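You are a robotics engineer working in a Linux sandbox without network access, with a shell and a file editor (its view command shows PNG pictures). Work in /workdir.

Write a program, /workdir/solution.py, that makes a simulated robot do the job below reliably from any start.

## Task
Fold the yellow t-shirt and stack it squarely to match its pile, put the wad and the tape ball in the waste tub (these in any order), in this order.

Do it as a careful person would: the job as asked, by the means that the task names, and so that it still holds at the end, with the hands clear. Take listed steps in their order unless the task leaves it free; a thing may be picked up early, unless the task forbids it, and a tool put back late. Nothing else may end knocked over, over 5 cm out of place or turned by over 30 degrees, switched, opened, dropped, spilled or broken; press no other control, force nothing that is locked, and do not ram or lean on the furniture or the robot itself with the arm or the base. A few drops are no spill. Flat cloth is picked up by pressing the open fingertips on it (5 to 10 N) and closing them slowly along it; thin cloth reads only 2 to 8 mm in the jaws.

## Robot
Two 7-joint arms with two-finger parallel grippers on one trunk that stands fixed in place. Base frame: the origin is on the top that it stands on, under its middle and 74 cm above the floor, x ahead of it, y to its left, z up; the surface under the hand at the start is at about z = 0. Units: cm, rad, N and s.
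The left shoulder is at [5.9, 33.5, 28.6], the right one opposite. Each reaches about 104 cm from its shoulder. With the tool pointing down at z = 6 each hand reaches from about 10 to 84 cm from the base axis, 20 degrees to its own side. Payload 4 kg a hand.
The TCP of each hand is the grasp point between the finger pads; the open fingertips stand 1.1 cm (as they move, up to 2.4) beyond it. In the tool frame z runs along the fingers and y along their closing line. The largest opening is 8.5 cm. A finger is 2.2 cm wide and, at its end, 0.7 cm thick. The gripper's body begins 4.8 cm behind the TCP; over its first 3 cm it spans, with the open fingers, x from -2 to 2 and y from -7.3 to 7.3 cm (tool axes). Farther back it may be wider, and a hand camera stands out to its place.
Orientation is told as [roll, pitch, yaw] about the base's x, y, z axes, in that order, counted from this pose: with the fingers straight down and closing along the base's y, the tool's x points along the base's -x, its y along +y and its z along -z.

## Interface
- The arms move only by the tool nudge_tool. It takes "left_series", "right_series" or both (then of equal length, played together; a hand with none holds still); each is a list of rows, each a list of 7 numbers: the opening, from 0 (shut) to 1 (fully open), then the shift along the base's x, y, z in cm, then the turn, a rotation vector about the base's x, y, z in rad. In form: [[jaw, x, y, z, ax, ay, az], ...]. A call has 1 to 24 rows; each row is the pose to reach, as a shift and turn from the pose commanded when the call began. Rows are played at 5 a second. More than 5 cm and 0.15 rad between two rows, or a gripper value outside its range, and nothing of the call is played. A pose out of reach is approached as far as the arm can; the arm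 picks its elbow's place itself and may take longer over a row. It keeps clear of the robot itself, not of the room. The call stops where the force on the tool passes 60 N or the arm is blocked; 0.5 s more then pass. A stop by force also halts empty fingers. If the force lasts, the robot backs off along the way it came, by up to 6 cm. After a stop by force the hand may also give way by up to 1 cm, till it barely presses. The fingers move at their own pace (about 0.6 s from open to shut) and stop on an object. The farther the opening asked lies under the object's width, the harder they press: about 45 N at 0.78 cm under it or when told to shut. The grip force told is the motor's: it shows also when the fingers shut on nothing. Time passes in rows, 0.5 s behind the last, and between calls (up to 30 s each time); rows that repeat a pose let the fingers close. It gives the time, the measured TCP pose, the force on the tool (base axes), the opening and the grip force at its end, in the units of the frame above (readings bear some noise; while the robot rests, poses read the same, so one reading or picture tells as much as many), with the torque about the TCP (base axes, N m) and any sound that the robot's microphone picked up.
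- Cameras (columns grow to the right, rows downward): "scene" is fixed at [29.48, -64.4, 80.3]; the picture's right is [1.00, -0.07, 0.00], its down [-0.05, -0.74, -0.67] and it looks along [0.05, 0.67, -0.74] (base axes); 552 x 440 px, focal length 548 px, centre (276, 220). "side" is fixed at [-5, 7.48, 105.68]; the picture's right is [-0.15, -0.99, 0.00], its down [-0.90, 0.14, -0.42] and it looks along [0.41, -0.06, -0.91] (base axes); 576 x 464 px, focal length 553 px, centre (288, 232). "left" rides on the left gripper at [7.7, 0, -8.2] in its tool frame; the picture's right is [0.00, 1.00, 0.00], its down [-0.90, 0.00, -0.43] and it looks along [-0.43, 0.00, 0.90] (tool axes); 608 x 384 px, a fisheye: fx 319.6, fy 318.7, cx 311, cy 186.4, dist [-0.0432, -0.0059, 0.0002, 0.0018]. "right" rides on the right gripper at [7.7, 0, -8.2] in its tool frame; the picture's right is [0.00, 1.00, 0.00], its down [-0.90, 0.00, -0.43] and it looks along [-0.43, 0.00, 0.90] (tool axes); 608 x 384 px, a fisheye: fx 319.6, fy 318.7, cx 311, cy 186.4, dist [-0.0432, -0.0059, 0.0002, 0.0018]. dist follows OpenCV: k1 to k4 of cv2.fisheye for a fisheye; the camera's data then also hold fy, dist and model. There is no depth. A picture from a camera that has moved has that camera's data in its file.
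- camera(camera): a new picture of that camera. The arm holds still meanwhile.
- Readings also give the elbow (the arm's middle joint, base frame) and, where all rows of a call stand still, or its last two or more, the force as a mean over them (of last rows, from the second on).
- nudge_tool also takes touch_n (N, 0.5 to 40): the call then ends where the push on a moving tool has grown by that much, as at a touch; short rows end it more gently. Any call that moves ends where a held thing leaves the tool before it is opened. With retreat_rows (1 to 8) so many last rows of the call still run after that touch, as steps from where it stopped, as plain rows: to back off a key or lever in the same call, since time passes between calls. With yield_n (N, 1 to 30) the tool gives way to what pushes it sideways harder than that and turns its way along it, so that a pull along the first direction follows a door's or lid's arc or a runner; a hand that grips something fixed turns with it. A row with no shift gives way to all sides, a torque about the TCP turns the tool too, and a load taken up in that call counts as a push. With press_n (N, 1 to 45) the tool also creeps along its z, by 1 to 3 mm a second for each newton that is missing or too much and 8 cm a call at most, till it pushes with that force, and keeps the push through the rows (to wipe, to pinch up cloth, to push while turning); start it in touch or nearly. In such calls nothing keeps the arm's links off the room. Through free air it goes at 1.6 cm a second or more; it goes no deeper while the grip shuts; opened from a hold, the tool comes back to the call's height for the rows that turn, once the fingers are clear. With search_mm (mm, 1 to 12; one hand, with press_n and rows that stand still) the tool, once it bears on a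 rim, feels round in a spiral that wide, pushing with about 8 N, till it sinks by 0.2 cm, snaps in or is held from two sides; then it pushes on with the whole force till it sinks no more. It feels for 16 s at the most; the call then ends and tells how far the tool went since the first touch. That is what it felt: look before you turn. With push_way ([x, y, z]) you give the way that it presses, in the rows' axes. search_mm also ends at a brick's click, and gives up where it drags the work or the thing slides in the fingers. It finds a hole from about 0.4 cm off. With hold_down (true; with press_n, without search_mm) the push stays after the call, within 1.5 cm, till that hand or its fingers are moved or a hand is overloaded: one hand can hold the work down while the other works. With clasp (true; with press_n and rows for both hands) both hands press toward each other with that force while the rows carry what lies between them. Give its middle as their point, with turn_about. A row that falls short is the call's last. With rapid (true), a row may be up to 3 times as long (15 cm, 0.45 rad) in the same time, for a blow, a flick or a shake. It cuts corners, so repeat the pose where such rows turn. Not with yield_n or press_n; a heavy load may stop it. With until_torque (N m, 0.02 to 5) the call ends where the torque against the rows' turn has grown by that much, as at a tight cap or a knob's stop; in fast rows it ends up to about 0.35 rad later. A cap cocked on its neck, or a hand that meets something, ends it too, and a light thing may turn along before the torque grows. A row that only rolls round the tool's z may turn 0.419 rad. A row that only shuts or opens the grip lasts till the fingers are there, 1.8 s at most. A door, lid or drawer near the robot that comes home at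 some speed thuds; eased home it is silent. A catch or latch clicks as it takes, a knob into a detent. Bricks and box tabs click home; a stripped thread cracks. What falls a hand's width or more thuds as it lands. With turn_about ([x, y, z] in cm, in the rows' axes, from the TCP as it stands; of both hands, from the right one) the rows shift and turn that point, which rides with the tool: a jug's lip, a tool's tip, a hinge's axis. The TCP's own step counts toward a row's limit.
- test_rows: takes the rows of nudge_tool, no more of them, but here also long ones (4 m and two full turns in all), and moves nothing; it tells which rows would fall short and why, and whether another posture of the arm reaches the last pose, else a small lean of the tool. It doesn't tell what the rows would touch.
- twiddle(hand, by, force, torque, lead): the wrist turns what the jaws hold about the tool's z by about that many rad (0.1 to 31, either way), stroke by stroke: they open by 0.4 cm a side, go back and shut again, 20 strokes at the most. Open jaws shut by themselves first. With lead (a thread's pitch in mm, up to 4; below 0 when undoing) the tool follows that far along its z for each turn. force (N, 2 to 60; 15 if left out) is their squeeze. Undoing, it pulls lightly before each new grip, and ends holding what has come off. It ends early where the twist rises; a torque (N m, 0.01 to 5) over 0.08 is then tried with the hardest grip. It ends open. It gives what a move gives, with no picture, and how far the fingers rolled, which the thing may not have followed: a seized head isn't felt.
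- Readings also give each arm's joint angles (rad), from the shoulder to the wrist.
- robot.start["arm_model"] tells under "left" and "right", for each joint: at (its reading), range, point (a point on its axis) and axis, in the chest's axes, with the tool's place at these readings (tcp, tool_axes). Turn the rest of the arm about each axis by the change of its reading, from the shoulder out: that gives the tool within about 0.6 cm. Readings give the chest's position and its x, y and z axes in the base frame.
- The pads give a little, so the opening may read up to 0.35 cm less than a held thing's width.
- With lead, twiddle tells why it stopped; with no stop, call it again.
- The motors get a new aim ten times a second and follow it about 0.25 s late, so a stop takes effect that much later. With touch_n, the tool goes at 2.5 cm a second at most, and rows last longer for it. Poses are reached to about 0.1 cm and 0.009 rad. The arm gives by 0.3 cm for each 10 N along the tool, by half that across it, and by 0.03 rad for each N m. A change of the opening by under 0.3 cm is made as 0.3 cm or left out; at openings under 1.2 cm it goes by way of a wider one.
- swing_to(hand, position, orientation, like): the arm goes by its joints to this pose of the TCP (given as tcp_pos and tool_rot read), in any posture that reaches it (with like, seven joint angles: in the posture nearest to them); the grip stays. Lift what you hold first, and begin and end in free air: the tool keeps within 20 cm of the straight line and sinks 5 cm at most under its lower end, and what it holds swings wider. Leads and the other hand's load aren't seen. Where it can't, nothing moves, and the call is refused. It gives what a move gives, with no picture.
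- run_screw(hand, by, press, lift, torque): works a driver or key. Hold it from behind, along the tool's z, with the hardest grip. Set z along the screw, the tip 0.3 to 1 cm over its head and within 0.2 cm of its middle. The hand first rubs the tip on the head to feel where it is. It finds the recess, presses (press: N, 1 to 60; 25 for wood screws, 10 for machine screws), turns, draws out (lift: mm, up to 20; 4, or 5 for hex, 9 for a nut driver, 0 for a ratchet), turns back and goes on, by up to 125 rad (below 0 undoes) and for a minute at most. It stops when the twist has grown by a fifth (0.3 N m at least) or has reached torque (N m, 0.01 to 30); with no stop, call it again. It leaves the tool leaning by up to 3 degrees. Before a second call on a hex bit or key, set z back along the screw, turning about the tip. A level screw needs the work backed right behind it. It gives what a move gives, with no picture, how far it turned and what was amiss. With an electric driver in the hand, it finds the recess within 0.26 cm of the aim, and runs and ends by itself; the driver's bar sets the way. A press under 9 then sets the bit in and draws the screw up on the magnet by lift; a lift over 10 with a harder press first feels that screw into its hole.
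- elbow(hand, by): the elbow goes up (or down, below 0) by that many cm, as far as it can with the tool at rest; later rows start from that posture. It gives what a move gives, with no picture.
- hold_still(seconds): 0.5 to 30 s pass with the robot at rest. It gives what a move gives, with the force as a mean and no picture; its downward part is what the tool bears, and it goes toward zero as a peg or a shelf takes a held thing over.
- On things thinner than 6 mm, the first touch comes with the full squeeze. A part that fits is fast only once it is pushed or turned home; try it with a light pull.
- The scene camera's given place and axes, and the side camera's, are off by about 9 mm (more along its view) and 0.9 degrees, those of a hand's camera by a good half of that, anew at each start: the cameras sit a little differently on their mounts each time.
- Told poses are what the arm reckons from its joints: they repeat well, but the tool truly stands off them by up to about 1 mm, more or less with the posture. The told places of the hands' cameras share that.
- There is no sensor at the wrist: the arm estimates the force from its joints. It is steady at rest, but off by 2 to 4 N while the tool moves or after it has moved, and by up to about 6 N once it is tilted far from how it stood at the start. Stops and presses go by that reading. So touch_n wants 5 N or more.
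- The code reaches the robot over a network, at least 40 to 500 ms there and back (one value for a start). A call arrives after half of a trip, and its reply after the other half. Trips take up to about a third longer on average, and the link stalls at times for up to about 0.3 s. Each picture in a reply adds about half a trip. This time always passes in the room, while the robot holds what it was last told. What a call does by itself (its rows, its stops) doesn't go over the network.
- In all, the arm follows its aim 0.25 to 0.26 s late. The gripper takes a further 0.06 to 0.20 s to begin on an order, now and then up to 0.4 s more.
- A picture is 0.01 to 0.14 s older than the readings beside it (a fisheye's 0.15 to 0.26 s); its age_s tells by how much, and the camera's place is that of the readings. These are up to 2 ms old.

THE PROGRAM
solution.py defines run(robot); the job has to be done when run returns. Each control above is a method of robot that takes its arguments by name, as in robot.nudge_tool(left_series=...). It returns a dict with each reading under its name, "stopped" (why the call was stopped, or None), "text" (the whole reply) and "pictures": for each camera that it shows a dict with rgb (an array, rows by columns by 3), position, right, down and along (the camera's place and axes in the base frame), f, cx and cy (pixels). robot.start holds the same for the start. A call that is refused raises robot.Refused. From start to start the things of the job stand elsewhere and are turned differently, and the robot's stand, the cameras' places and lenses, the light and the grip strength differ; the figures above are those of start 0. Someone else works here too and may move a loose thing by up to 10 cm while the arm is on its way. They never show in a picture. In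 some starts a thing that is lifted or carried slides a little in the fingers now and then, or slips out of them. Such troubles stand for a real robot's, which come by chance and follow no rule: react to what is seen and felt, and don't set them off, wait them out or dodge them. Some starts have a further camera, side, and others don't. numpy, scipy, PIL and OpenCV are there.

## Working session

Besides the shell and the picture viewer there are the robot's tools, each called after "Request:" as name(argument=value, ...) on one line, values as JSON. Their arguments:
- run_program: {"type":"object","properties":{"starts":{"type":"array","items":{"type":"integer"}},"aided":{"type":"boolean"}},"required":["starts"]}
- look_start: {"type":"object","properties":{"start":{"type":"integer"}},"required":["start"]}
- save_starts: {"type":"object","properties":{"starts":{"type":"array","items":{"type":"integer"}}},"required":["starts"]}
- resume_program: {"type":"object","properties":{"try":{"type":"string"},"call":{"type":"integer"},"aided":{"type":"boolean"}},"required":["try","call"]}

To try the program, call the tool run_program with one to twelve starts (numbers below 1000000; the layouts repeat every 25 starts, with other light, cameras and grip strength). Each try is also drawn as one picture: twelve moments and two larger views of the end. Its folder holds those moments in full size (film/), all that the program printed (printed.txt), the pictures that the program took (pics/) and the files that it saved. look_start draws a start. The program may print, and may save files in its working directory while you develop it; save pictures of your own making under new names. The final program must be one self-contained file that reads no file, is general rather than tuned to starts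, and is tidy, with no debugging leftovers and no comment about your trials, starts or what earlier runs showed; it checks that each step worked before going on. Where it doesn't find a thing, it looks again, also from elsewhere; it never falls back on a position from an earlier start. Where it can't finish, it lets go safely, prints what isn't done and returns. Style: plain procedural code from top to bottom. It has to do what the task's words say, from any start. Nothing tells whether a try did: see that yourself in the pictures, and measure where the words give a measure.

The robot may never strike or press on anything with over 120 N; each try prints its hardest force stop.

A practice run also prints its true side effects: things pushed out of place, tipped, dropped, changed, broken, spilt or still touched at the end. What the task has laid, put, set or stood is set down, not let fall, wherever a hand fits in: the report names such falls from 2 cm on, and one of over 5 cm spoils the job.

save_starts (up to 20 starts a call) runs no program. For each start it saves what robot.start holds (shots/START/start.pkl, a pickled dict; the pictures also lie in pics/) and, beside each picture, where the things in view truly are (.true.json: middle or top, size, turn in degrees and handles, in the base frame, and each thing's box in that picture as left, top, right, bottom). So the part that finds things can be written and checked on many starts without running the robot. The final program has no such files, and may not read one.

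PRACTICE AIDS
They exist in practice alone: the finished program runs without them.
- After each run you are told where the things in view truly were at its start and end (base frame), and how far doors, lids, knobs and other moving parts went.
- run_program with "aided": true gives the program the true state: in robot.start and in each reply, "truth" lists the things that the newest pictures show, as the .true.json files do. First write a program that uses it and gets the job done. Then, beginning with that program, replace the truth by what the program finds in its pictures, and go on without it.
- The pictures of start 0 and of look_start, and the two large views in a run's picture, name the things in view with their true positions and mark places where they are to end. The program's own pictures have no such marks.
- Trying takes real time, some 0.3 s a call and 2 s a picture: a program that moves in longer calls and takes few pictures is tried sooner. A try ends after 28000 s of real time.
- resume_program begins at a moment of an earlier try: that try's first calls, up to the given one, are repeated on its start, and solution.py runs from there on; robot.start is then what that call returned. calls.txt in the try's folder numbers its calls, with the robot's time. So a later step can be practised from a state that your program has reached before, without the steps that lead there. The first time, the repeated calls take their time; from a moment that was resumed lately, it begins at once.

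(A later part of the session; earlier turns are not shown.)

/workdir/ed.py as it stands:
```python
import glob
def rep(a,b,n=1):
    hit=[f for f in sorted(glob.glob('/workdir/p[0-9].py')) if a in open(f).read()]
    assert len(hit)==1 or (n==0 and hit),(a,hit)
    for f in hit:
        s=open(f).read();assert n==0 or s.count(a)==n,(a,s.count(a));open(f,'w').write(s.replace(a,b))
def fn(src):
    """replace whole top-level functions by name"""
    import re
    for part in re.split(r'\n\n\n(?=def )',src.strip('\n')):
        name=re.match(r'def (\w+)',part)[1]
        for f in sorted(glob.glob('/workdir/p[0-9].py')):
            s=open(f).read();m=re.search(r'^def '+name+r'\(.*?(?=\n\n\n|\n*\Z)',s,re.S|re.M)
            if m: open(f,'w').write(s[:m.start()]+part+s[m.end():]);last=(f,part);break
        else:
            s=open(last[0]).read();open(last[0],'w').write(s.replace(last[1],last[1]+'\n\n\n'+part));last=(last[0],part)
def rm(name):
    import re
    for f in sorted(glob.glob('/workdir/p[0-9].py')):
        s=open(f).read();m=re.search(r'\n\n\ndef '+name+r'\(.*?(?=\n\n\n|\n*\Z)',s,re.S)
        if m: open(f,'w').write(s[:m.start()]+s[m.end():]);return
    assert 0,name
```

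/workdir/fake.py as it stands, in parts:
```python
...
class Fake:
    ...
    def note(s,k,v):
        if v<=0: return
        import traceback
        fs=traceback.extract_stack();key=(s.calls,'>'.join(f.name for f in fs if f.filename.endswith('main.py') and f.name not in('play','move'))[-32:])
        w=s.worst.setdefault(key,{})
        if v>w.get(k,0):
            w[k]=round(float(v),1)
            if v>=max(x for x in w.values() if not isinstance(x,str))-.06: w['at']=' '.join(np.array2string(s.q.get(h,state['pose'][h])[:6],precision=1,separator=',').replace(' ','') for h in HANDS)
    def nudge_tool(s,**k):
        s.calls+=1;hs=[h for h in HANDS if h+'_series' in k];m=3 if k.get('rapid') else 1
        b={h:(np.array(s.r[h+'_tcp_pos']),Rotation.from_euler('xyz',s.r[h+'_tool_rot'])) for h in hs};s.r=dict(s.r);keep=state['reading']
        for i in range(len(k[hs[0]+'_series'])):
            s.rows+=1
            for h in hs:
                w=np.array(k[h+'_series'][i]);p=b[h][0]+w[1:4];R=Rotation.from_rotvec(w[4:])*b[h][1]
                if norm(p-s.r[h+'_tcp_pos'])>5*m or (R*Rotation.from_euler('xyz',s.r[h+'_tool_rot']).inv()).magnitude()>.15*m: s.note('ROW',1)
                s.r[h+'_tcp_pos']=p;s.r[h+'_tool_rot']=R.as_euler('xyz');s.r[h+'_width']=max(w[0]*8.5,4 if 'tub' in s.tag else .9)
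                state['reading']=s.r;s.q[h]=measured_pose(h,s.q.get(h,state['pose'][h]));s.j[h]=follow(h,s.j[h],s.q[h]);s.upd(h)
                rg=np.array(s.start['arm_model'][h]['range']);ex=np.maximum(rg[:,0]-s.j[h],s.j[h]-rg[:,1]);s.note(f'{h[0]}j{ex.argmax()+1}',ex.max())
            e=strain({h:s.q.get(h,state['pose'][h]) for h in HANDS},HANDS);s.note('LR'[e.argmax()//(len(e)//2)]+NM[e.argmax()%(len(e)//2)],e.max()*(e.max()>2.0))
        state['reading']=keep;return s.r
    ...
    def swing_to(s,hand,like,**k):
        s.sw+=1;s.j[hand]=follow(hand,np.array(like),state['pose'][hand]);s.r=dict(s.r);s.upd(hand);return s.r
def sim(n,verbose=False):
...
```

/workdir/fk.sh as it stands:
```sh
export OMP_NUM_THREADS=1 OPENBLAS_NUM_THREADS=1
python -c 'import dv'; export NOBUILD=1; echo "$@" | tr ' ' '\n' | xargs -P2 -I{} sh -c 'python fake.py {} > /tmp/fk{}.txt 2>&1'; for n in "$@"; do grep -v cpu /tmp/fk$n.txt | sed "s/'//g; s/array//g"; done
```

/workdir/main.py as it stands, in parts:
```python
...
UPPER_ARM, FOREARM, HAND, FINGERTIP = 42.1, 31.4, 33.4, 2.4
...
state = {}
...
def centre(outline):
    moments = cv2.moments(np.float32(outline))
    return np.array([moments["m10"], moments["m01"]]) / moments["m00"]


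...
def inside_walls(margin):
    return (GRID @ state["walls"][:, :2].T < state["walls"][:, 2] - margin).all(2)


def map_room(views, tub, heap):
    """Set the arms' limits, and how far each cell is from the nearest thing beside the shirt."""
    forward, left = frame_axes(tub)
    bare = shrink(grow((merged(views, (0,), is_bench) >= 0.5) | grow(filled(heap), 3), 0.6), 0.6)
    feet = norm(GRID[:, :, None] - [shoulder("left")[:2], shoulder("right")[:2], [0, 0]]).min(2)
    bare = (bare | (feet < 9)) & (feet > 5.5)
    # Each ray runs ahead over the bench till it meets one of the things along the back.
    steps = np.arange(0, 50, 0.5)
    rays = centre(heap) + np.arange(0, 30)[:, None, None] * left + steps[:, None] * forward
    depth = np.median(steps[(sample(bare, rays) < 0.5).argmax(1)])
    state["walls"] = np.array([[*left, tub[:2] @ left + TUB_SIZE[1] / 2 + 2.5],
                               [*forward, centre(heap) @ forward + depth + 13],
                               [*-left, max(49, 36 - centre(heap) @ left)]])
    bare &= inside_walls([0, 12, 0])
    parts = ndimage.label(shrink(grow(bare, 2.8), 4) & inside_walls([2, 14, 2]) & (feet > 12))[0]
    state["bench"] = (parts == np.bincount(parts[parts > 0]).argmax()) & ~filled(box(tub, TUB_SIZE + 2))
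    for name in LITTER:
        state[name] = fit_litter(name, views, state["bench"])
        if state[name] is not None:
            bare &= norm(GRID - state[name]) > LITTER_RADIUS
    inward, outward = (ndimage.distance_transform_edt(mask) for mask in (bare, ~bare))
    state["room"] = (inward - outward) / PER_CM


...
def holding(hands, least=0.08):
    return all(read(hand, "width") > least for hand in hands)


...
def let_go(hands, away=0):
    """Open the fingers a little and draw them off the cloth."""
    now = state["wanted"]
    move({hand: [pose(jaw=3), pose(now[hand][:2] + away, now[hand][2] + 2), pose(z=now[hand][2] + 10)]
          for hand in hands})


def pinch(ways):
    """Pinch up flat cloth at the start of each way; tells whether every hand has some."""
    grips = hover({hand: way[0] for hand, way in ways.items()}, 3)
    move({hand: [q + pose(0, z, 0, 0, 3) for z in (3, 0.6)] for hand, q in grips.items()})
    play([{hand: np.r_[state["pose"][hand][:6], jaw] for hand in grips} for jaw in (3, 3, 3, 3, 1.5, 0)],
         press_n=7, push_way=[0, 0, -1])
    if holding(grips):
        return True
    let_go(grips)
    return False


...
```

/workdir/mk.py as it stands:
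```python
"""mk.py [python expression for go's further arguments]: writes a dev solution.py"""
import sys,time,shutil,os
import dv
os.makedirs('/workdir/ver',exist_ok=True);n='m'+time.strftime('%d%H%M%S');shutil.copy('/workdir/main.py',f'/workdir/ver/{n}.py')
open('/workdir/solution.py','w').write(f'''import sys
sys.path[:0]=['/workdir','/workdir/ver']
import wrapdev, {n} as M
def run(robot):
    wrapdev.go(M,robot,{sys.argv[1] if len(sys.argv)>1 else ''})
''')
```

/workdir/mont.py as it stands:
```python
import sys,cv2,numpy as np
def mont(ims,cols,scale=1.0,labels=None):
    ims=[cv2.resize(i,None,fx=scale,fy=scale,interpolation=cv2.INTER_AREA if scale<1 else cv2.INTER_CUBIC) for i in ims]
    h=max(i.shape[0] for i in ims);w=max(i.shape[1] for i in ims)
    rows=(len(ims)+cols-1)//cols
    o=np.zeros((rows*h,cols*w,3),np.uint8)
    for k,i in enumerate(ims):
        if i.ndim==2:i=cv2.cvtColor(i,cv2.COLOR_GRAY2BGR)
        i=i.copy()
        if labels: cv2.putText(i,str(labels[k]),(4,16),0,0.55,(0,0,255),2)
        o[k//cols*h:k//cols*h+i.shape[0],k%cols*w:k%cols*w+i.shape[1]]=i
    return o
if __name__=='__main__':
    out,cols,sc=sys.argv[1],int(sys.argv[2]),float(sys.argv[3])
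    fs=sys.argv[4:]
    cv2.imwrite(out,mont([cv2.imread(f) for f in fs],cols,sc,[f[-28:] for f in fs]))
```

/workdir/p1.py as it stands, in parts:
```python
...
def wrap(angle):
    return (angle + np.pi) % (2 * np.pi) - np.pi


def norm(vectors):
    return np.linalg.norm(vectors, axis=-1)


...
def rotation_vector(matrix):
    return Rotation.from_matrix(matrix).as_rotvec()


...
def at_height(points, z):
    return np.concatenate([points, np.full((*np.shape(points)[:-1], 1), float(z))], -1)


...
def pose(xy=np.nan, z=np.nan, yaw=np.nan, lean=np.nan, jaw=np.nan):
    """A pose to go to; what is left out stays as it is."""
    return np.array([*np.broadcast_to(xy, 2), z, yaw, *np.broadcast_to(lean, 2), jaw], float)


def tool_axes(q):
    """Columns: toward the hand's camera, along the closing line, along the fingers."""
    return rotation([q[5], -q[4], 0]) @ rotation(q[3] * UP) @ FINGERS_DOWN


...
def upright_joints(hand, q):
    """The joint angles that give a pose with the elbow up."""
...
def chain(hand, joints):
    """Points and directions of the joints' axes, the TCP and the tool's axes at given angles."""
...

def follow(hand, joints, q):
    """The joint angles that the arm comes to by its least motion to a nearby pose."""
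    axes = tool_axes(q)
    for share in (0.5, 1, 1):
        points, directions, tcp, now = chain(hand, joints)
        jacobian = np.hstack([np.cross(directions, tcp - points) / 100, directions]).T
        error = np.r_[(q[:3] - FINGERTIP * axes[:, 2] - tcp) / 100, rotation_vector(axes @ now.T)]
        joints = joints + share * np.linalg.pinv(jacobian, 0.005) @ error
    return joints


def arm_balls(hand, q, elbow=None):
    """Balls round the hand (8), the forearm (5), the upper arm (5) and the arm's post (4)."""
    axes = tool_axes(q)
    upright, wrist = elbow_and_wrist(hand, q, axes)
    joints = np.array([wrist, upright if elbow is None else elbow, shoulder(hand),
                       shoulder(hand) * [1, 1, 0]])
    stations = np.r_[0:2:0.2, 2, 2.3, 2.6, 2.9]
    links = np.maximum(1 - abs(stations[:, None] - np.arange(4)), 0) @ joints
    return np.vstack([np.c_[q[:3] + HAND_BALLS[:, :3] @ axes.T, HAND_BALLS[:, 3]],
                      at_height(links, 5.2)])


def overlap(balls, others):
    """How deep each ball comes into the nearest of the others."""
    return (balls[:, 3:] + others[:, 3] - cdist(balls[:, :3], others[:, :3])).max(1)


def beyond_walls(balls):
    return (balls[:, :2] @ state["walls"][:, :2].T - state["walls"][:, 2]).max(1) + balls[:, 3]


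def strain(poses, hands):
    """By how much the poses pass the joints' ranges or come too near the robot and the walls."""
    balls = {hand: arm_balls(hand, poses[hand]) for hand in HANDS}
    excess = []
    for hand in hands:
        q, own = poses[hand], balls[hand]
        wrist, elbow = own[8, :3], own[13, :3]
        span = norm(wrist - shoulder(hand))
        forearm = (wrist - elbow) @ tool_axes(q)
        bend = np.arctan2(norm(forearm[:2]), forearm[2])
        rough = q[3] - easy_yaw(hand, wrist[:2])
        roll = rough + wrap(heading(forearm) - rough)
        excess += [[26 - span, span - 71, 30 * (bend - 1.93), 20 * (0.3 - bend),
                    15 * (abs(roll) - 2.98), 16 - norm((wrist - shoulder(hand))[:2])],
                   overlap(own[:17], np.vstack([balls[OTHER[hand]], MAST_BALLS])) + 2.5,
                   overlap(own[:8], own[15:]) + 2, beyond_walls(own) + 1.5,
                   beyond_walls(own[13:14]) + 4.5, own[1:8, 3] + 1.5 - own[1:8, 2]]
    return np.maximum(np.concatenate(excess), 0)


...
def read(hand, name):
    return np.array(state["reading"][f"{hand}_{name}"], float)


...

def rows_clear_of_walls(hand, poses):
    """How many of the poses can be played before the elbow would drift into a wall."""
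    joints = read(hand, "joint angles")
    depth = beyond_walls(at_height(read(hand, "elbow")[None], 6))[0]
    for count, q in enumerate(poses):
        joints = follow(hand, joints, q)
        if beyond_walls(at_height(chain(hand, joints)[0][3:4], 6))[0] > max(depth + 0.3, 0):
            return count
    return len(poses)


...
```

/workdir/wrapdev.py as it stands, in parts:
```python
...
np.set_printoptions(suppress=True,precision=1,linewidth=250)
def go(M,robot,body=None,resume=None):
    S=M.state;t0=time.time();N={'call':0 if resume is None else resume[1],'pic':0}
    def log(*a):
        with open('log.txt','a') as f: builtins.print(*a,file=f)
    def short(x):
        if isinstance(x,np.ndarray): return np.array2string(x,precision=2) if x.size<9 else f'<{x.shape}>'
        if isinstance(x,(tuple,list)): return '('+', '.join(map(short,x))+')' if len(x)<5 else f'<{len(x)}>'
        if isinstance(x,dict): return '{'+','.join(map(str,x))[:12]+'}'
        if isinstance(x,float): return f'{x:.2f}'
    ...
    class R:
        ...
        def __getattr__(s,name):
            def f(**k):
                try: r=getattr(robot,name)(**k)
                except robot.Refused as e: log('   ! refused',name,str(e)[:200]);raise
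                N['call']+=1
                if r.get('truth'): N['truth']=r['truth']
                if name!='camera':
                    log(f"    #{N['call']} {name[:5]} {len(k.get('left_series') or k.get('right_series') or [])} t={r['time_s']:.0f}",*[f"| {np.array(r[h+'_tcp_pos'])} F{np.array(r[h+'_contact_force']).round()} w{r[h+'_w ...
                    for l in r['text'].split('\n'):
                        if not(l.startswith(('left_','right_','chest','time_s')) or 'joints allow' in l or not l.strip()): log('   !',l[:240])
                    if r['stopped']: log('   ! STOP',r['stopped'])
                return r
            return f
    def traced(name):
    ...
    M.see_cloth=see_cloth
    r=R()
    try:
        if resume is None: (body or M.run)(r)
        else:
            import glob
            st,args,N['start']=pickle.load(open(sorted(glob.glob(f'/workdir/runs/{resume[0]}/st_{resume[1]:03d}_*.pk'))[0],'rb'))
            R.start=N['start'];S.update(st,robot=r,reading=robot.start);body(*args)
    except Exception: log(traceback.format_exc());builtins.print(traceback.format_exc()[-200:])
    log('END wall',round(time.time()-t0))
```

```bash
cd /workdir && python - <<'E'
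from ed import *
fn('''
def follow(hand, joints, q):
    """The joint angles that the arm comes to by its least motion to a nearby pose."""
    axes, free = tool_axes(q), True
    low, high = np.transpose(state["robot"].start["arm_model"][hand]["range"])
    for share in (0.5, 1, 1, 1):
        points, directions, tcp, now = chain(hand, joints)
        jacobian = np.hstack([np.cross(directions, tcp - points) / 100, directions]).T * free
        error = np.r_[(q[:3] - FINGERTIP * axes[:, 2] - tcp) / 100, rotation_vector(axes @ now.T)]
        joints = np.clip(joints + share * np.linalg.pinv(jacobian, 0.005) @ error, low, high)
        free = (joints > low) & (joints < high)
    return joints


def raise_elbow(hand):
    """Undo the elbow's sideways drift, with the tool staying where it is."""
    robot, now = state["robot"], read(hand, "joint angles")
    if abs(now[2]) < 0.3:
        return
    upright = np.clip(now + wrap(upright_joints(hand, state["pose"][hand]) - now), -3, 3)
    try:
        state["reading"] = robot.swing_to(
            hand=hand, position=read(hand, "tcp_pos").tolist(),
            orientation=read(hand, "tool_rot").tolist(), like=upright.tolist())
    except robot.Refused:
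        state["reading"] = robot.elbow(hand=hand, by=30)


def rows_clear_of_walls(hand, poses):
    """How many of the poses can be played before the elbow drifts too far, or into a wall."""
    joints = read(hand, "joint angles")
    drift = max(abs(joints[2]) + 0.3, 0.9)
    depth = max(beyond_walls(at_height(read(hand, "elbow")[None], 6))[0] + 0.3, 0)
    for count, q in enumerate(poses):
        joints = follow(hand, joints, q)
        elbow = at_height(chain(hand, joints)[0][3:4], 6)
        if beyond_walls(elbow)[0] > depth or (abs(joints[2]) > drift and q[2] > 8 and count):
            return count
    return len(poses)
''')
rep('''        for hand in hands:
            if rows_clear_of_walls(hand, [step[hand] for step in batch]) < len(batch):
                state["reading"] = state["robot"].elbow(hand=hand, by=30)
                batch = batch[:rows_clear_of_walls(hand, [step[hand] for step in batch])]
''','''        for hand in hands:
            poses = [step[hand] for step in batch]
            if safe_rows(hand, poses) < len(poses) and state["pose"][hand][2] > 6:
                raise_elbow(hand)
            if safe_rows(hand, poses) < min(len(poses), 2):
                state["reading"] = state["robot"].elbow(hand=hand, by=30)
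            batch = batch[:safe_rows(hand, poses)]
''')
rep("def rows_clear_of_walls","def safe_rows")
rep("centre(heap) @ forward + depth + 13]","centre(heap) @ forward + depth + 11]")
rep("inside_walls([0, 12, 0])","inside_walls([0, 10, 0])")
rep("inside_walls([2, 14, 2])","inside_walls([2, 12, 2])")
rep('''    if holding(grips):
        return True
    let_go(grips)''','''    state["wanted"].update(grips)
    if holding(grips):
        return True
    let_go(grips)''')
s=open('wrapdev.py').read()
s=s.replace("            return r\n        setattr","""            if name in('carry','pinch','scoop','fold_sides','fold_hem_up','draw_square') and (r is None or r is False or r is np.False_):
                N['fails']=N.get('fails',0)+(1 if name in('pinch','scoop') else 2)
                if N['fails']>=limit: raise KeyError('dev abort')
            return r
        setattr""").replace("resume=None):","resume=None,limit=3):")
s=s.replace("'chest','time_s')","'chest','time_s','hardest','stops so')").replace("traceback.format_exc()[-200:]","traceback.format_exc()[-60:]")
open('wrapdev.py','w').write(s)
s=open('fake.py').read().replace("41.6","39.6").replace("s.note(f'{h[0]}j{ex.argmax()+1}',ex.max())","c=chain(h,s.j[h]);d=norm(c[2]-p)+20*norm(rotation_vector(c[3]@tool_axes(s.q[h]).T));s.note(f'{h[0]}j{ex.argmax()+1}',d*(d>.3))")
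s=s.replace("s.sw+=1;","s.sw+=1;s.note('heldswing',state['pose'][hand][2]*(state['pose'][hand][6]==0));")
open('fake.py','w').write(s)
E
bash fk.sh 0 8 12 13 16 18 | grep -v ' hid=0.[01] ' | cut -c1-150; python mk.py
```

```text
   lay2 15 lay_by_hem>carry Rbend=2.8 at=[20.2,0.1,46.,1.4,-0.,0.] [16.3,-27.2,46.,-1.7,-0.1,-0.]
   lay2 16 lay_by_hem>carry Rbend=3.4 at=[19.3,2.2,46.,1.3,-0.,0.] [12.9,-24.6,46.,-1.8,-0.1,-0.1]
   tub wad 66 e_tub>look_at>travel>raise_elbow heldswing=24.1 at=[35.,37.6,24.1,5.1,-0.1,0.2] [44.,-33.,18.,-3.1,0.,-0.]
   tub tape ball 78 e_tub>look_at>travel>raise_elbow heldswing=24.1 at=[35.,37.6,24.1,5.1,-0.1,0.2] [44.,-33.,18.,-3.1,0.,-0.]
0 rows 597 swings 19 [(([ 14., -31.]), 18), (([11., -6.]), -24)]
8 rows 606 swings 11 [(([ 17., -31.]), 6), (([ 16., -32.]), 12)]
   lay1 8 shake_out>carry>raise_elbow heldswing=22.9 at=[11.8,3.7,22.9,1.6,-0.,0.] [12.5,-26.,22.9,-1.6,-0.1,-0.2]
   tub wad 72 e_tub>look_at>travel>raise_elbow heldswing=24.1 at=[53.8,34.4,24.1,4.1,0.1,0.2] [41.7,-20.,18.,-2.8,0.,0.]
   tub wad 73 put_in_tub>travel>raise_elbow heldswing=14.0 at=[59.4,36.4,14.,2.4,-0.,0.] [41.7,-20.,18.,-2.8,0.,0.]
   tub tape ball 84 e_tub>look_at>travel>raise_elbow heldswing=24.1 at=[53.8,34.4,24.1,4.1,0.1,0.2] [41.7,-20.,18.,-2.8,0.,0.]
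   tub tape ball 85 put_in_tub>travel>raise_elbow heldswing=14.0 at=[54.8,41.,14.,2.4,-0.,0.] [41.7,-20.,18.,-2.8,0.,0.]
12 rows 675 swings 34 [(([-2.,  1.]), 0), (([35., 16.]), -120)]
   lay1 8 shake_out>carry>raise_elbow heldswing=7.8 at=[8.2,0.2,7.8,1.3,-0.2,-0.3] [8.9,-23.1,7.8,-1.6,-0.,-0.4]
   lay1 9 shake_out>carry>raise_elbow heldswing=37.1 at=[33.3,15.4,37.1,1.3,-0.,-0.] [21.2,-25.9,37.1,-1.8,-0.,-0.]
   sides 33 fold_sides>pinch>hover>travel Lhit10=2.3 at=[5.3,-11.5,14.2,1.1,-0.1,-0.3] [17.8,-2.8,43.7,-3.7,0.1,-0.1]
   tub wad 68 e_tub>look_at>travel>raise_elbow heldswing=24.1 at=[53.8,34.4,24.1,4.1,0.1,0.2] [41.7,-20.,18.,-2.8,0.,0.]
   tub wad 69 put_in_tub>travel>raise_elbow heldswing=14.0 at=[59.4,36.4,14.,2.4,-0.,0.] [41.7,-20.,18.,-2.8,0.,0.]
   tub tape ball 80 e_tub>look_at>travel>raise_elbow heldswing=24.1 at=[53.8,34.4,24.1,4.1,0.1,0.2] [41.7,-20.,18.,-2.8,-0.,-0.]
   tub tape ball 81 put_in_tub>travel>raise_elbow heldswing=14.0 at=[54.8,41.,14.,2.4,-0.,0.] [41.7,-20.,18.,-2.8,-0.,-0.]
13 rows 643 swings 33 [(([-1.,  6.]), -18), (([38., 13.]), -126)]
   tub wad 69 e_tub>look_at>travel>raise_elbow heldswing=24.1 at=[34.1,32.4,24.1,4.9,-0.,0.2] [44.,-33.,18.,-3.1,-0.,0.]
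   tub tape ball 82 put_in_tub>travel>raise_elbow heldswing=14.0 at=[29.8,37.7,14.,3.1,-0.,-0.] [44.,-33.,18.,-3.1,-0.,0.]
16 rows 657 swings 22 [(([ 13., -35.]), 12), (([ 13., -30.]), 30)]
   lay1 8 shake_out>carry lj4=0.4 at=[8.,-1.2,7.,1.3,-0.2,-0.3] [8.7,-23.9,5.4,-1.6,0.,-0.5]
   lay1 8 shake_out>carry>raise_elbow heldswing=37.1 at=[28.6,20.7,37.1,1.6,0.,0.] [28.7,-22.6,37.1,-1.6,-0.,0.]
   turn 51 turn_onto_pile>carry rj4=0.5 at=[33.2,-2.6,2.6,2.6,0.,0.3] [21.1,4.4,2.6,-0.5,0.3,0.2]
   tub wad 70 e_tub>look_at>travel>raise_elbow heldswing=24.1 at=[53.8,34.4,24.1,4.1,0.1,0.2] [41.7,-20.,18.,-2.8,-0.,0.]
   tub wad 71 put_in_tub>travel>raise_elbow heldswing=14.0 at=[59.4,36.4,14.,2.4,-0.,-0.] [41.7,-20.,18.,-2.8,-0.,0.]
   tub tape ball 82 e_tub>look_at>travel>raise_elbow heldswing=24.1 at=[53.8,34.4,24.1,4.1,0.1,0.2] [41.7,-20.,18.,-2.8,-0.,-0.]
   tub tape ball 83 put_in_tub>travel>raise_elbow heldswing=14.0 at=[54.8,41.,14.,2.4,-0.,-0.] [41.7,-20.,18.,-2.8,-0.,-0.]
18 rows 677 swings 29 [(([-1.,  1.]), 0), (([37., 18.]), -120)]
```

Request:
run_program(starts=[0,1,3,8,13,16], aided=true)

```text
start 0: the program ran to its end; ended at 372 s after 140 calls; force stops 0; side effects: none; picture: runs/021_start0/film.png
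truly, at the start (base frame, cm): yellow t-shirt middle [31.3, -27.7, 3.2], its own corners (two of the hem, then the upper outer ends) [[23.4, -28.6, 0.1], [30.6, -27.4, 0.1], [36.9, -37.2, 0.1], [25.3, -20.4, 0.1]], the middle of its top edge [39.8, -29.4, 0.5], 20% lying open; wad middle [47.7, 5.3, 1.8], turned 180.0 degrees; waste tub top [33.0, 42.7, 0.4], turned -90.0 degrees; tape ball middle [47.2, 31.3, 1.7], turned 174.0 degrees; folded yellow t-shirt middle [25.5, 18.2, 3.1], turned -92.0 degrees; folded yellow t-shirt middle [25.3, 18.3, 1.0], turned -95.0 degrees; waste tub middle [33.0, 42.7, 3.0], turned -90.0 degrees; returned parcel middle [67.6, -18.0, 3.8], turned -89.0 degrees; returned parcel middle [67.6, 10.0, 3.0], turned -91.0 degrees; returned parcel middle [67.6, 37.0, 5.0], turned -88.0 degrees
truly, at the end (base frame, cm): yellow t-shirt middle [24.5, 18.5, 5.5], its own corners (two of the hem, then the upper outer ends) [[32.6, 23.5, 4.9], [33.3, 11.9, 5.4], [27.9, 12.3, 6.1], [30.0, 23.8, 5.1]], the middle of its top edge [35.9, 18.9, 4.3], 28% lying open; wad middle [47.7, 5.3, 1.8], turned 180.0 degrees; waste tub top [33.0, 42.7, 0.4], turned -90.0 degrees; tape ball middle [47.2, 31.3, 1.7], turned 174.0 degrees; green shorts middle [25.0, -64.2, 4.0], its own corners (two of the hem, then the upper outer ends) [[30.7, -82.6, 3.3], [32.3, -80.8, 4.2], [40.3, -69.4, 3.3], [40.3, -70.5, 4.3]], the middle of its top edge [41.1, -51.5, 4.9], 33% lying open; folded green shorts middle [27.4, -66.9, 2.4], turned -89.0 degrees; folded green shorts middle [25.4, -67.2, 0.8], turned -91.0 degrees; returned parcel middle [67.6, -45.0, 2.8], turned -88.0 degrees; returned parcel middle [67.6, -72.0, 5.5], turned -91.0 degrees
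Error(trouble)
RuntimeError: a hand cannot get to its place

start 1: the program ran to its end; ended at 316 s after 108 calls; force stops 0; side effects: none; picture: runs/021_start1/film.png
truly, at the start (base frame, cm): yellow t-shirt middle [34.8, 1.6, 3.2], its own corners (two of the hem, then the upper outer ends) [[26.8, 1.8, 0.1], [34.1, 2.0, 0.1], [38.8, -8.7, 0.1], [30.0, 9.7, 0.1]], the middle of its top edge [42.9, -1.4, 0.5], 20% lying open; wad middle [57.2, 33.8, 1.8], turned -113.0 degrees; waste tub top [38.0, 72.7, 0.4], turned -90.0 degrees; tape ball middle [62.6, 46.0, 1.7], turned 3.0 degrees; folded yellow t-shirt middle [19.6, 51.5, 3.1], turned -81.0 degrees; folded yellow t-shirt middle [19.6, 52.4, 1.0], turned -83.0 degrees; waste tub middle [38.0, 72.7, 3.0], turned -90.0 degrees; green shorts middle [30.1, -34.2, 4.0], its own corners (two of the hem, then the upper outer ends) [[35.7, -52.6, 3.3], [37.3, -50.8, 4.2], [45.3, -39.5, 3.3], [45.3, -40.5, 4.3]], the middle of its top edge [46.1, -21.5, 4.9], 33% lying open; returned parcel middle [72.6, 12.0, 3.8], turned -89.0 degrees
truly, at the end (base frame, cm): yellow t-shirt middle [19.9, 51.3, 5.4], its own corners (two of the hem, then the upper outer ends) [[27.3, 58.5, 4.7], [28.5, 45.2, 5.2], [25.0, 45.8, 5.8], [23.9, 60.3, 6.0]], the middle of its top edge [31.2, 53.9, 3.0], 30% lying open; wad middle [57.2, 33.8, 1.8], turned -113.0 degrees; waste tub top [38.0, 72.7, 0.4], turned -90.0 degrees; tape ball middle [62.6, 46.0, 1.7], turned 3.0 degrees; green shorts middle [30.1, -34.2, 4.0], its own corners (two of the hem, then the upper outer ends) [[35.7, -52.6, 3.3], [37.3, -50.8, 4.2], [45.3, -39.5, 3.3], [45.3, -40.5, 4.3]], the middle of its top edge [46.1,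 -21.5, 4.9], 33% lying open; folded green shorts middle [32.4, -36.9, 2.4], turned -89.0 degrees; folded green shorts middle [30.5, -37.2, 0.8], turned -91.0 degrees; returned parcel middle [72.6, -42.0, 5.5], turned -91.0 degrees; returned parcel middle [72.6, -15.0, 2.8], turned -88.0 degrees
imeError(trouble)
RuntimeError: the cloth is not to be seen

start 3: the program ran to its end; ended at 181 s after 62 calls; force stops 0; side effects: none; picture: runs/021_start3/film.png
truly, at the start (base frame, cm): yellow t-shirt middle [43.6, -28.7, 3.2], its own corners (two of the hem, then the upper outer ends) [[35.9, -30.6, 0.1], [42.9, -28.5, 0.1], [50.2, -37.6, 0.1], [36.8, -22.2, 0.1]], the middle of its top edge [52.3, -29.5, 0.5], 20% lying open; wad middle [47.8, 14.3, 1.8], turned 6.0 degrees; waste tub top [38.0, 42.7, 0.4], turned -90.0 degrees; tape ball middle [53.4, 29.9, 1.7], turned 92.0 degrees; waste tub middle [38.0, 42.7, 3.0], turned -90.0 degrees; folded yellow t-shirt middle [27.2, 19.1, 3.1], turned -60.0 degrees; returned parcel middle [72.6, -18.0, 3.8], turned -89.0 degrees; folded yellow t-shirt middle [26.8, 18.9, 1.0], turned -62.0 degrees; returned parcel middle [72.6, 37.0, 5.0], turned -88.0 degrees; returned parcel middle [72.6, 10.0, 3.0], turned -91.0 degrees
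truly, at the end (base frame, cm): yellow t-shirt middle [38.6, -20.2, 1.2], its own corners (two of the hem, then the upper outer ends) [[17.0, -14.2, 0.2], [29.7, -28.8, 1.7], [53.2, -23.3, 2.3], [38.3, -1.0, 1.6]], the middle of its top edge [45.3, -21.8, 0.2], 59% lying open; wad middle [47.8, 14.3, 1.8], turned 6.0 degrees; waste tub top [38.0, 42.7, 0.4], turned -90.0 degrees; tape ball middle [53.4, 29.9, 1.7], turned 92.0 degrees; green shorts middle [30.0, -64.2, 4.0], its own corners (two of the hem, then the upper outer ends) [[35.7, -82.6, 3.3], [37.3, -80.8, 4.2], [45.3, -69.5, 3.3], [45.3, -70.5, 4.3]], the middle of its top edge [46.1, -51.5, 4.9], 33% lying open; folded green shorts middle [32.4, -66.9, 2.4], turned -89.0 degrees; folded green shorts middle [30.4, -67.2, 0.8], turned -91.0 degrees; folded yellow t-shirt middle [27.2, 19.1, 3.1], turned -60.0 degrees; folded yellow t-shirt middle [26.8, 18.9, 1.0], turned -62.0 degrees; returned parcel middle [72.6, -45.0, 2.8], turned -88.0 degrees
          ^^^^^^^^^^^^^^^^^^^^^^^^^^^
KeyError: 'dev abort'

start 8: the program ran to its end; ended at 502 s after 130 calls; force stops 0; side effects: none; picture: runs/021_start8/film.png
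truly, at the start (base frame, cm): yellow t-shirt middle [38.6, -34.3, 3.2], its own corners (two of the hem, then the upper outer ends) [[30.8, -35.7, 0.1], [37.9, -34.1, 0.1], [44.6, -43.6, 0.1], [32.2, -27.3, 0.1]], the middle of its top edge [47.2, -35.6, 0.5], 21% lying open; wad middle [47.3, 10.3, 1.8], turned -165.0 degrees; waste tub top [38.0, 37.7, 0.4], turned -90.0 degrees; tape ball middle [59.7, 18.8, 1.7], turned 20.0 degrees; waste tub middle [38.0, 37.7, 3.0], turned -90.0 degrees; returned parcel middle [72.6, -23.0, 3.8], turned -89.0 degrees; folded yellow t-shirt middle [21.4, 11.7, 3.1], turned -105.0 degrees; folded yellow t-shirt middle [21.2, 11.9, 1.0], turned -107.0 degrees; returned parcel middle [72.6, 32.0, 5.0], turned -88.0 degrees; returned parcel middle [72.6, 5.0, 3.0], turned -91.0 degrees; returned parcel middle [72.6, -50.0, 2.8], turned -88.0 degrees
truly, at the end (base frame, cm): yellow t-shirt middle [39.8, -29.0, 0.5], its own corners (two of the hem, then the upper outer ends) [[25.4, -12.9, 0.6], [53.1, -8.8, 1.3], [61.7, -38.3, 1.0], [19.6, -36.2, 1.1]], the middle of its top edge [40.0, -48.0, 0.2], 90% lying open; wad middle [47.3, 10.3, 1.8], turned -165.0 degrees; waste tub top [38.0, 37.7, 0.4], turned -90.0 degrees; tape ball middle [59.7, 18.8, 1.7], turned 20.0 degrees; returned parcel middle [72.6, -50.0, 2.8], turned -88.0 degrees; returned parcel middle [73.1, -22.8, 3.8], turned -87.0 degrees; returned parcel middle [72.6, 5.0, 3.0], turned -91.0 degrees; folded yellow t-shirt middle [21.4, 11.7, 3.1], turned -105.0 degrees; folded yellow t-shirt middle [21.2, 11.9, 1.0], turned -107.0 degrees; returned parcel middle [72.6, -77.0, 5.5], turned -91.0 degrees
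(trouble)
RuntimeError: the shirt does not come to lie flat

start 13: the program ran to its end; ended at 212 s after 74 calls; force stops 6, the hardest at 60 N; side effects: returned tee is still touched; picture: runs/021_start13/film.png
truly, at the start (base frame, cm): yellow t-shirt middle [9.3, -12.2, 3.2], its own corners (two of the hem, then the upper outer ends) [[3.4, -6.9, 0.1], [9.1, -11.5, 0.1], [5.7, -22.7, 0.1], [11.0, -2.9, 0.1]], the middle of its top edge [13.5, -19.8, 0.5], 21% lying open; wad middle [42.3, 15.0, 1.8], turned -69.0 degrees; waste tub top [57.1, 38.7, 0.4], turned -135.0 degrees; tape ball middle [48.6, 0.7, 1.7], turned 28.0 degrees; returned parcel middle [58.4, -8.9, 3.0], turned -136.0 degrees; folded yellow t-shirt middle [31.0, 33.1, 3.1], turned -138.0 degrees; returned parcel middle [38.6, -28.7, 3.8], turned -134.0 degrees; folded yellow t-shirt middle [30.9, 33.2, 1.0], turned -141.0 degrees; waste tub middle [57.1, 38.7, 3.0], turned -135.0 degrees; returned parcel middle [77.5, 10.2, 5.0], turned -133.0 degrees
truly, at the end (base frame, cm): yellow t-shirt middle [24.7, -6.3, 0.5], its own corners (two of the hem, then the upper outer ends) [[23.7, -31.0, 1.2], [-1.3, -14.1, 0.2], [15.0, 12.4, 0.8], [47.5, -9.2, 0.5]], the middle of its top edge [36.8, 9.0, 0.2], 91% lying open; wad middle [42.3, 15.0, 1.8], turned -69.0 degrees; waste tub top [57.1, 38.7, 0.4], turned -135.0 degrees; tape ball middle [48.6, 0.7, 1.7], turned 28.0 degrees; returned parcel middle [58.4, -8.9, 3.0], turned -136.0 degrees; returned parcel middle [39.6, -29.2, 3.7], turned -133.0 degrees; returned parcel middle [19.5, -47.8, 2.8], turned -133.0 degrees; returned parcel middle [77.5, 10.2, 5.0], turned -133.0 degrees; folded yellow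 t-shirt middle [31.0, 33.1, 3.1], turned -138.0 degrees; folded yellow t-shirt middle [30.9, 33.2, 1.0], turned -141.0 degrees; returned parcel middle [0.4, -66.9, 5.5], turned -136.0 degrees
          ^^^^^^^^^^^^^^^^^^^^^^^^^^^
KeyError: 'dev abort'

start 16: the program ran to its end; ended at 23 s after 10 calls; force stops 0; side effects: none; picture: runs/021_start16/film.png
truly, at the start (base frame, cm): yellow t-shirt middle [34.4, -34.3, 3.2], its own corners (two of the hem, then the upper outer ends) [[26.5, -35.2, 0.1], [33.7, -34.0, 0.1], [40.0, -43.8, 0.1], [28.4, -26.9, 0.1]], the middle of its top edge [42.9, -36.0, 0.5], 20% lying open; wad middle [52.4, 2.5, 1.8], turned 148.0 degrees; waste tub top [33.0, 37.7, 0.4], turned -90.0 degrees; tape ball middle [55.0, 20.8, 1.7], turned 157.0 degrees; folded yellow t-shirt middle [27.5, 16.7, 3.1], turned -113.0 degrees; returned parcel middle [67.6, -23.0, 3.8], turned -89.0 degrees; folded yellow t-shirt middle [27.3, 17.5, 1.0], turned -115.0 degrees; waste tub middle [33.0, 37.7, 3.0], turned -90.0 degrees; returned parcel middle [67.6, 32.0, 5.0], turned -88.0 degrees; returned parcel middle [67.6, 5.0, 3.0], turned -91.0 degrees; returned parcel middle [67.6, -50.0, 2.8], turned -88.0 degrees
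truly, at the end (base frame, cm): yellow t-shirt middle [34.4, -34.3, 3.2], its own corners (two of the hem, then the upper outer ends) [[26.5, -35.2, 0.1], [33.7, -34.0, 0.1], [40.0, -43.8, 0.1], [28.4, -26.9, 0.1]], the middle of its top edge [42.9, -36.0, 0.5], 20% lying open; wad middle [52.4, 2.5, 1.8], turned 148.0 degrees; waste tub top [33.0, 37.7, 0.4], turned -90.0 degrees; tape ball middle [55.0, 20.8, 1.7], turned 157.0 degrees; folded yellow t-shirt middle [27.5, 16.7, 3.1], turned -113.0 degrees; folded yellow t-shirt middle [27.3, 17.5, 1.0], turned -115.0 degrees; waste tub middle [33.0, 37.7, 3.0], turned -90.0 degrees
ror(trouble)
RuntimeError: an elbow has no room by the wall
```

```bash
cd /workdir; cat > sm.sh <<'E'
for d in runs/$1_start${2:-*}; do echo "== $d"; grep -v '^    #\|^>\|^find_hem\|^shake_out\|^lay_by\|^take_stock\|^  File\|^    \|^Traceb\|^  cloth\|can: row 1$' $d/log.txt | sed 's/^\([a-z_]*\)(.* -> /\1 /; s/ wall=[0-9]*//; s/out of reach, approached as far as the arm can/OOR/; s/  */ /g' | cut -c1-170 | tr '\n' ';'; echo; done
E
cat > cm.py <<'E'
import sys,glob,cv2,numpy as np
from mont import mont
rows=[];sc=float(sys.argv[2]) if len(sys.argv)>2 else .45
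for d in sorted(glob.glob(f'runs/{sys.argv[1]}_start*'),key=lambda d:int(d.split('start')[1])):
    if len(sys.argv)>3 and d.split('start')[1] not in sys.argv[3:]: continue
    fs=sorted(glob.glob(d+'/c[0-9]*.png'));n=int(1900/360/sc)
    if fs: rows.append(mont([cv2.imread(f) for f in fs],n,sc,[d.split('start')[1]+' '+f[-7:-4] for f in fs]))
cv2.imwrite('v/a.png',np.vstack(rows))
E
bash sm.sh 021; python cm.py 021
```

```text
== runs/021_start0
best_place [ 14. -31. 0.21] #9;pinch True #13 [0.24, 0.36];carry True #16;lies_flat False #19;best_place [10. -5. -0.42] #19;pinch True #22 [0.56, 0.32];carry True #26;lies_flat True #30;spread_shirt [10.19 -6.1 -0.4 ] #30;pinch True #34 [0.56, 0.24];carry True #36;pinch True #44 [0.24, 0.4];carry True #46;fold_sides True #50;pinch True #55 [0.28, 0.2];carry True #57;fold_hem_up [ 21.88 -11.25 -0.39] #61;see_pile ([25.29 18.27 -0.02], [21.87 17.84]) #64;scoop<5> -> True #71 [0.68, 0.76];carry True #76;turn_onto_pile 22.65 #76; ! the left upper arm leant on something, up to 52 N; ! stopped in row 7 (left hand): the arm was blocked (upper arm on something outside); the commanded pose is now the measured one; ! STOP stopped in row 7 (left hand): the arm was blocked (upper arm on something outside); the commanded pose is now the measured one; ! the left upper arm leant on something, up to 40 N; ! stopped in row 7 (left hand): the arm was blocked (upper arm on something outside); the commanded pose is now the measured one; ! STOP stopped in row 7 (left hand): the arm was blocked (upper arm on something outside); the commanded pose is now the measured one;scoop<5> -> True #89 [0.6];carry True #91;scoop<5> -> True #98 [0.36];carry True #100;scoop<5> -> True #107 [0.36];carry True #109;scoop<5> -> True #116 [0.36];carry True #118;scoop<5>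 -> True #125 [0.32];carry True #127;draw_square False #127; ! left hand OOR: row 15 (row 15: the arm would meet the robot's body; short by 1.4 cm and 0.035 rad); ! left hand OOR: row 1 (row 1: the arm would meet the robot's body; short by 5.4 cm and 0.122 rad); ! left hand OOR: row 1 (row 1: the arm would meet the robot's body; short by 5.4 cm and 0.122 rad);RuntimeError: a hand cannot get to its place;;END wall 1039;
== runs/021_start1
best_place [18. 4. 0.] #10;pinch True #15 [0.57, 0.49];carry True #18;lies_flat False #23;best_place [16. -2. 0.21] #23;pinch True #28 [0.61, 0.27];carry True #32;lies_flat True #38;spread_shirt [16.08 -2.19 0.2 ] #38;pinch True #41 [0.49, 0.53];carry True #43;pinch True #49 [0.61, 0.65];carry True #51;fold_sides True #55;pinch True #59 [0.61, 0.61];carry True #61;fold_hem_up [28.9 0.93 0.13] #66;see_pile ([19.54 51.5 0.17], [21.97 17.99]) #69;scoop<5> -> True #76 [0.72, 0.8];carry True #81;turn_onto_pile 22.74 #81;scoop<5> -> True #88 [0.53];carry True #90;draw_square False #93;RuntimeError: the cloth is not to be seen;;END wall 975;
== runs/021_start13
best_place [-1. -6. 0.21] #10;pinch True #15 [0.29, 0.36];carry True #21;lies_flat False #26;best_place [37. 12. -2.2] #26;pinch True #31 [0.48, 0.24];carry True #35;lies_flat True #41;spread_shirt [37.22 12.2 -2.19] #41; ! stopped in row 5 (right hand): the force on the tool passed its limit at 60 N (the readings are from after the stop); the commanded pose is now the measured one; ! STOP stopped in row 5 (right hand): the force on the tool passed its limit at 60 N (the readings are from after the stop); the commanded pose is now the measured one; ! stopped in row 2 (right hand): the force on the tool passed its limit at 60 N (the readings are from after the stop); the commanded pose is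 now the measured one; ! STOP stopped in row 2 (right hand): the force on the tool passed its limit at 60 N (the readings are from after the stop); the commanded pose is now the measured one;pinch False #46 [3.04, 0.96]; ! stopped in row 5 (right hand): the force on the tool passed its limit at 60 N (the readings are from after the stop); the commanded pose is now the measured one; ! STOP stopped in row 5 (right hand): the force on the tool passed its limit at 60 N (the readings are from after the stop); the commanded pose is now the measured one; ! stopped in row 2 (right hand): the force on the tool passed its limit at 60 N (the readings are from after the stop); the commanded pose is now the measured one; ! STOP stopped in row 2 (right hand): the force on the tool passed its limit at 60 N (the readings are from after the stop); the commanded pose is now the measured one;pinch False #61 [3.0, 2.33]; ! stopped in row 5 (right hand): the force on the tool passed its limit at 60 N (the readings are from after the stop); the commanded pose is now the measured one; ! STOP stopped in row 5 (right hand): the force on the tool passed its limit at 60 N (the readings are from after the stop); the commanded pose is now the measured one; ! stopped in row 2 (right hand): the force on the tool passed its limit at 60 N (the readings are from after the stop); the commanded pose is now the measured one; ! STOP stopped in row 2 (right hand): the force on the tool passed its limit at 60 N (the readings are from after the stop); the commanded pose is now the measured one;pinch False #74 [3.0, 2.64];KeyError: 'dev abort';;END wall 618;
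== runs/021_start16
RuntimeError: an elbow has no room by the wall;;END wall 55;
== runs/021_start3
best_place [ 18. -27. 0.1] #11;pinch True #14 [0.29, 0.53];carry True #17;lies_flat False #20;best_place [17. -2. -0.52] #20;pinch True #24 [0.55, 0.64];carry True #28;lies_flat True #35;spread_shirt [17.71 -1.01 -0.55] #35;pinch True #38 [0.68, 0.24];carry True #40;pinch True #46 [0.24, 0.33];carry True #48;fold_sides False #52;best_place [ 15. -31. 0.42] #54;pinch True #59 [0.59, 0.68];carry False #62;KeyError: 'dev abort';;END wall 684;
== runs/021_start8
best_place [ 17. -30. 0.1] #10;pinch True #14 [0.27, 0.51];carry True #17;lies_flat False #20;best_place [ 17. -32. 0.21] #20;pinch True #23 [0.66, 0.51];carry True #27;lies_flat False #35;best_place [ 17. -32. 0.21] #35;pinch True #39 [0.66, 0.59];carry True #43;lies_flat False #51;best_place [ 17. -32. 0.21] #51;pinch True #54 [0.2, 0.55];carry True #58;lies_flat False #69;best_place [ 17. -32. 0.21] #69;pinch True #74 [0.23, 0.7];carry True #78;lies_flat False #89;best_place [ 17. -32. 0.21] #89;pinch True #92 [0.66, 0.47];carry True #96;lies_flat False #104;best_place [ 17. -32. 0.21] #104;pinch True #108 [0.55, 0.66];carry True #112;lies_flat False #121;best_place [ 17. -32. 0.21] #121;pinch True #126 [0.2, 0.39];carry True #130;RuntimeError: the shirt does not come to lie flat;;END wall 1406;
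```

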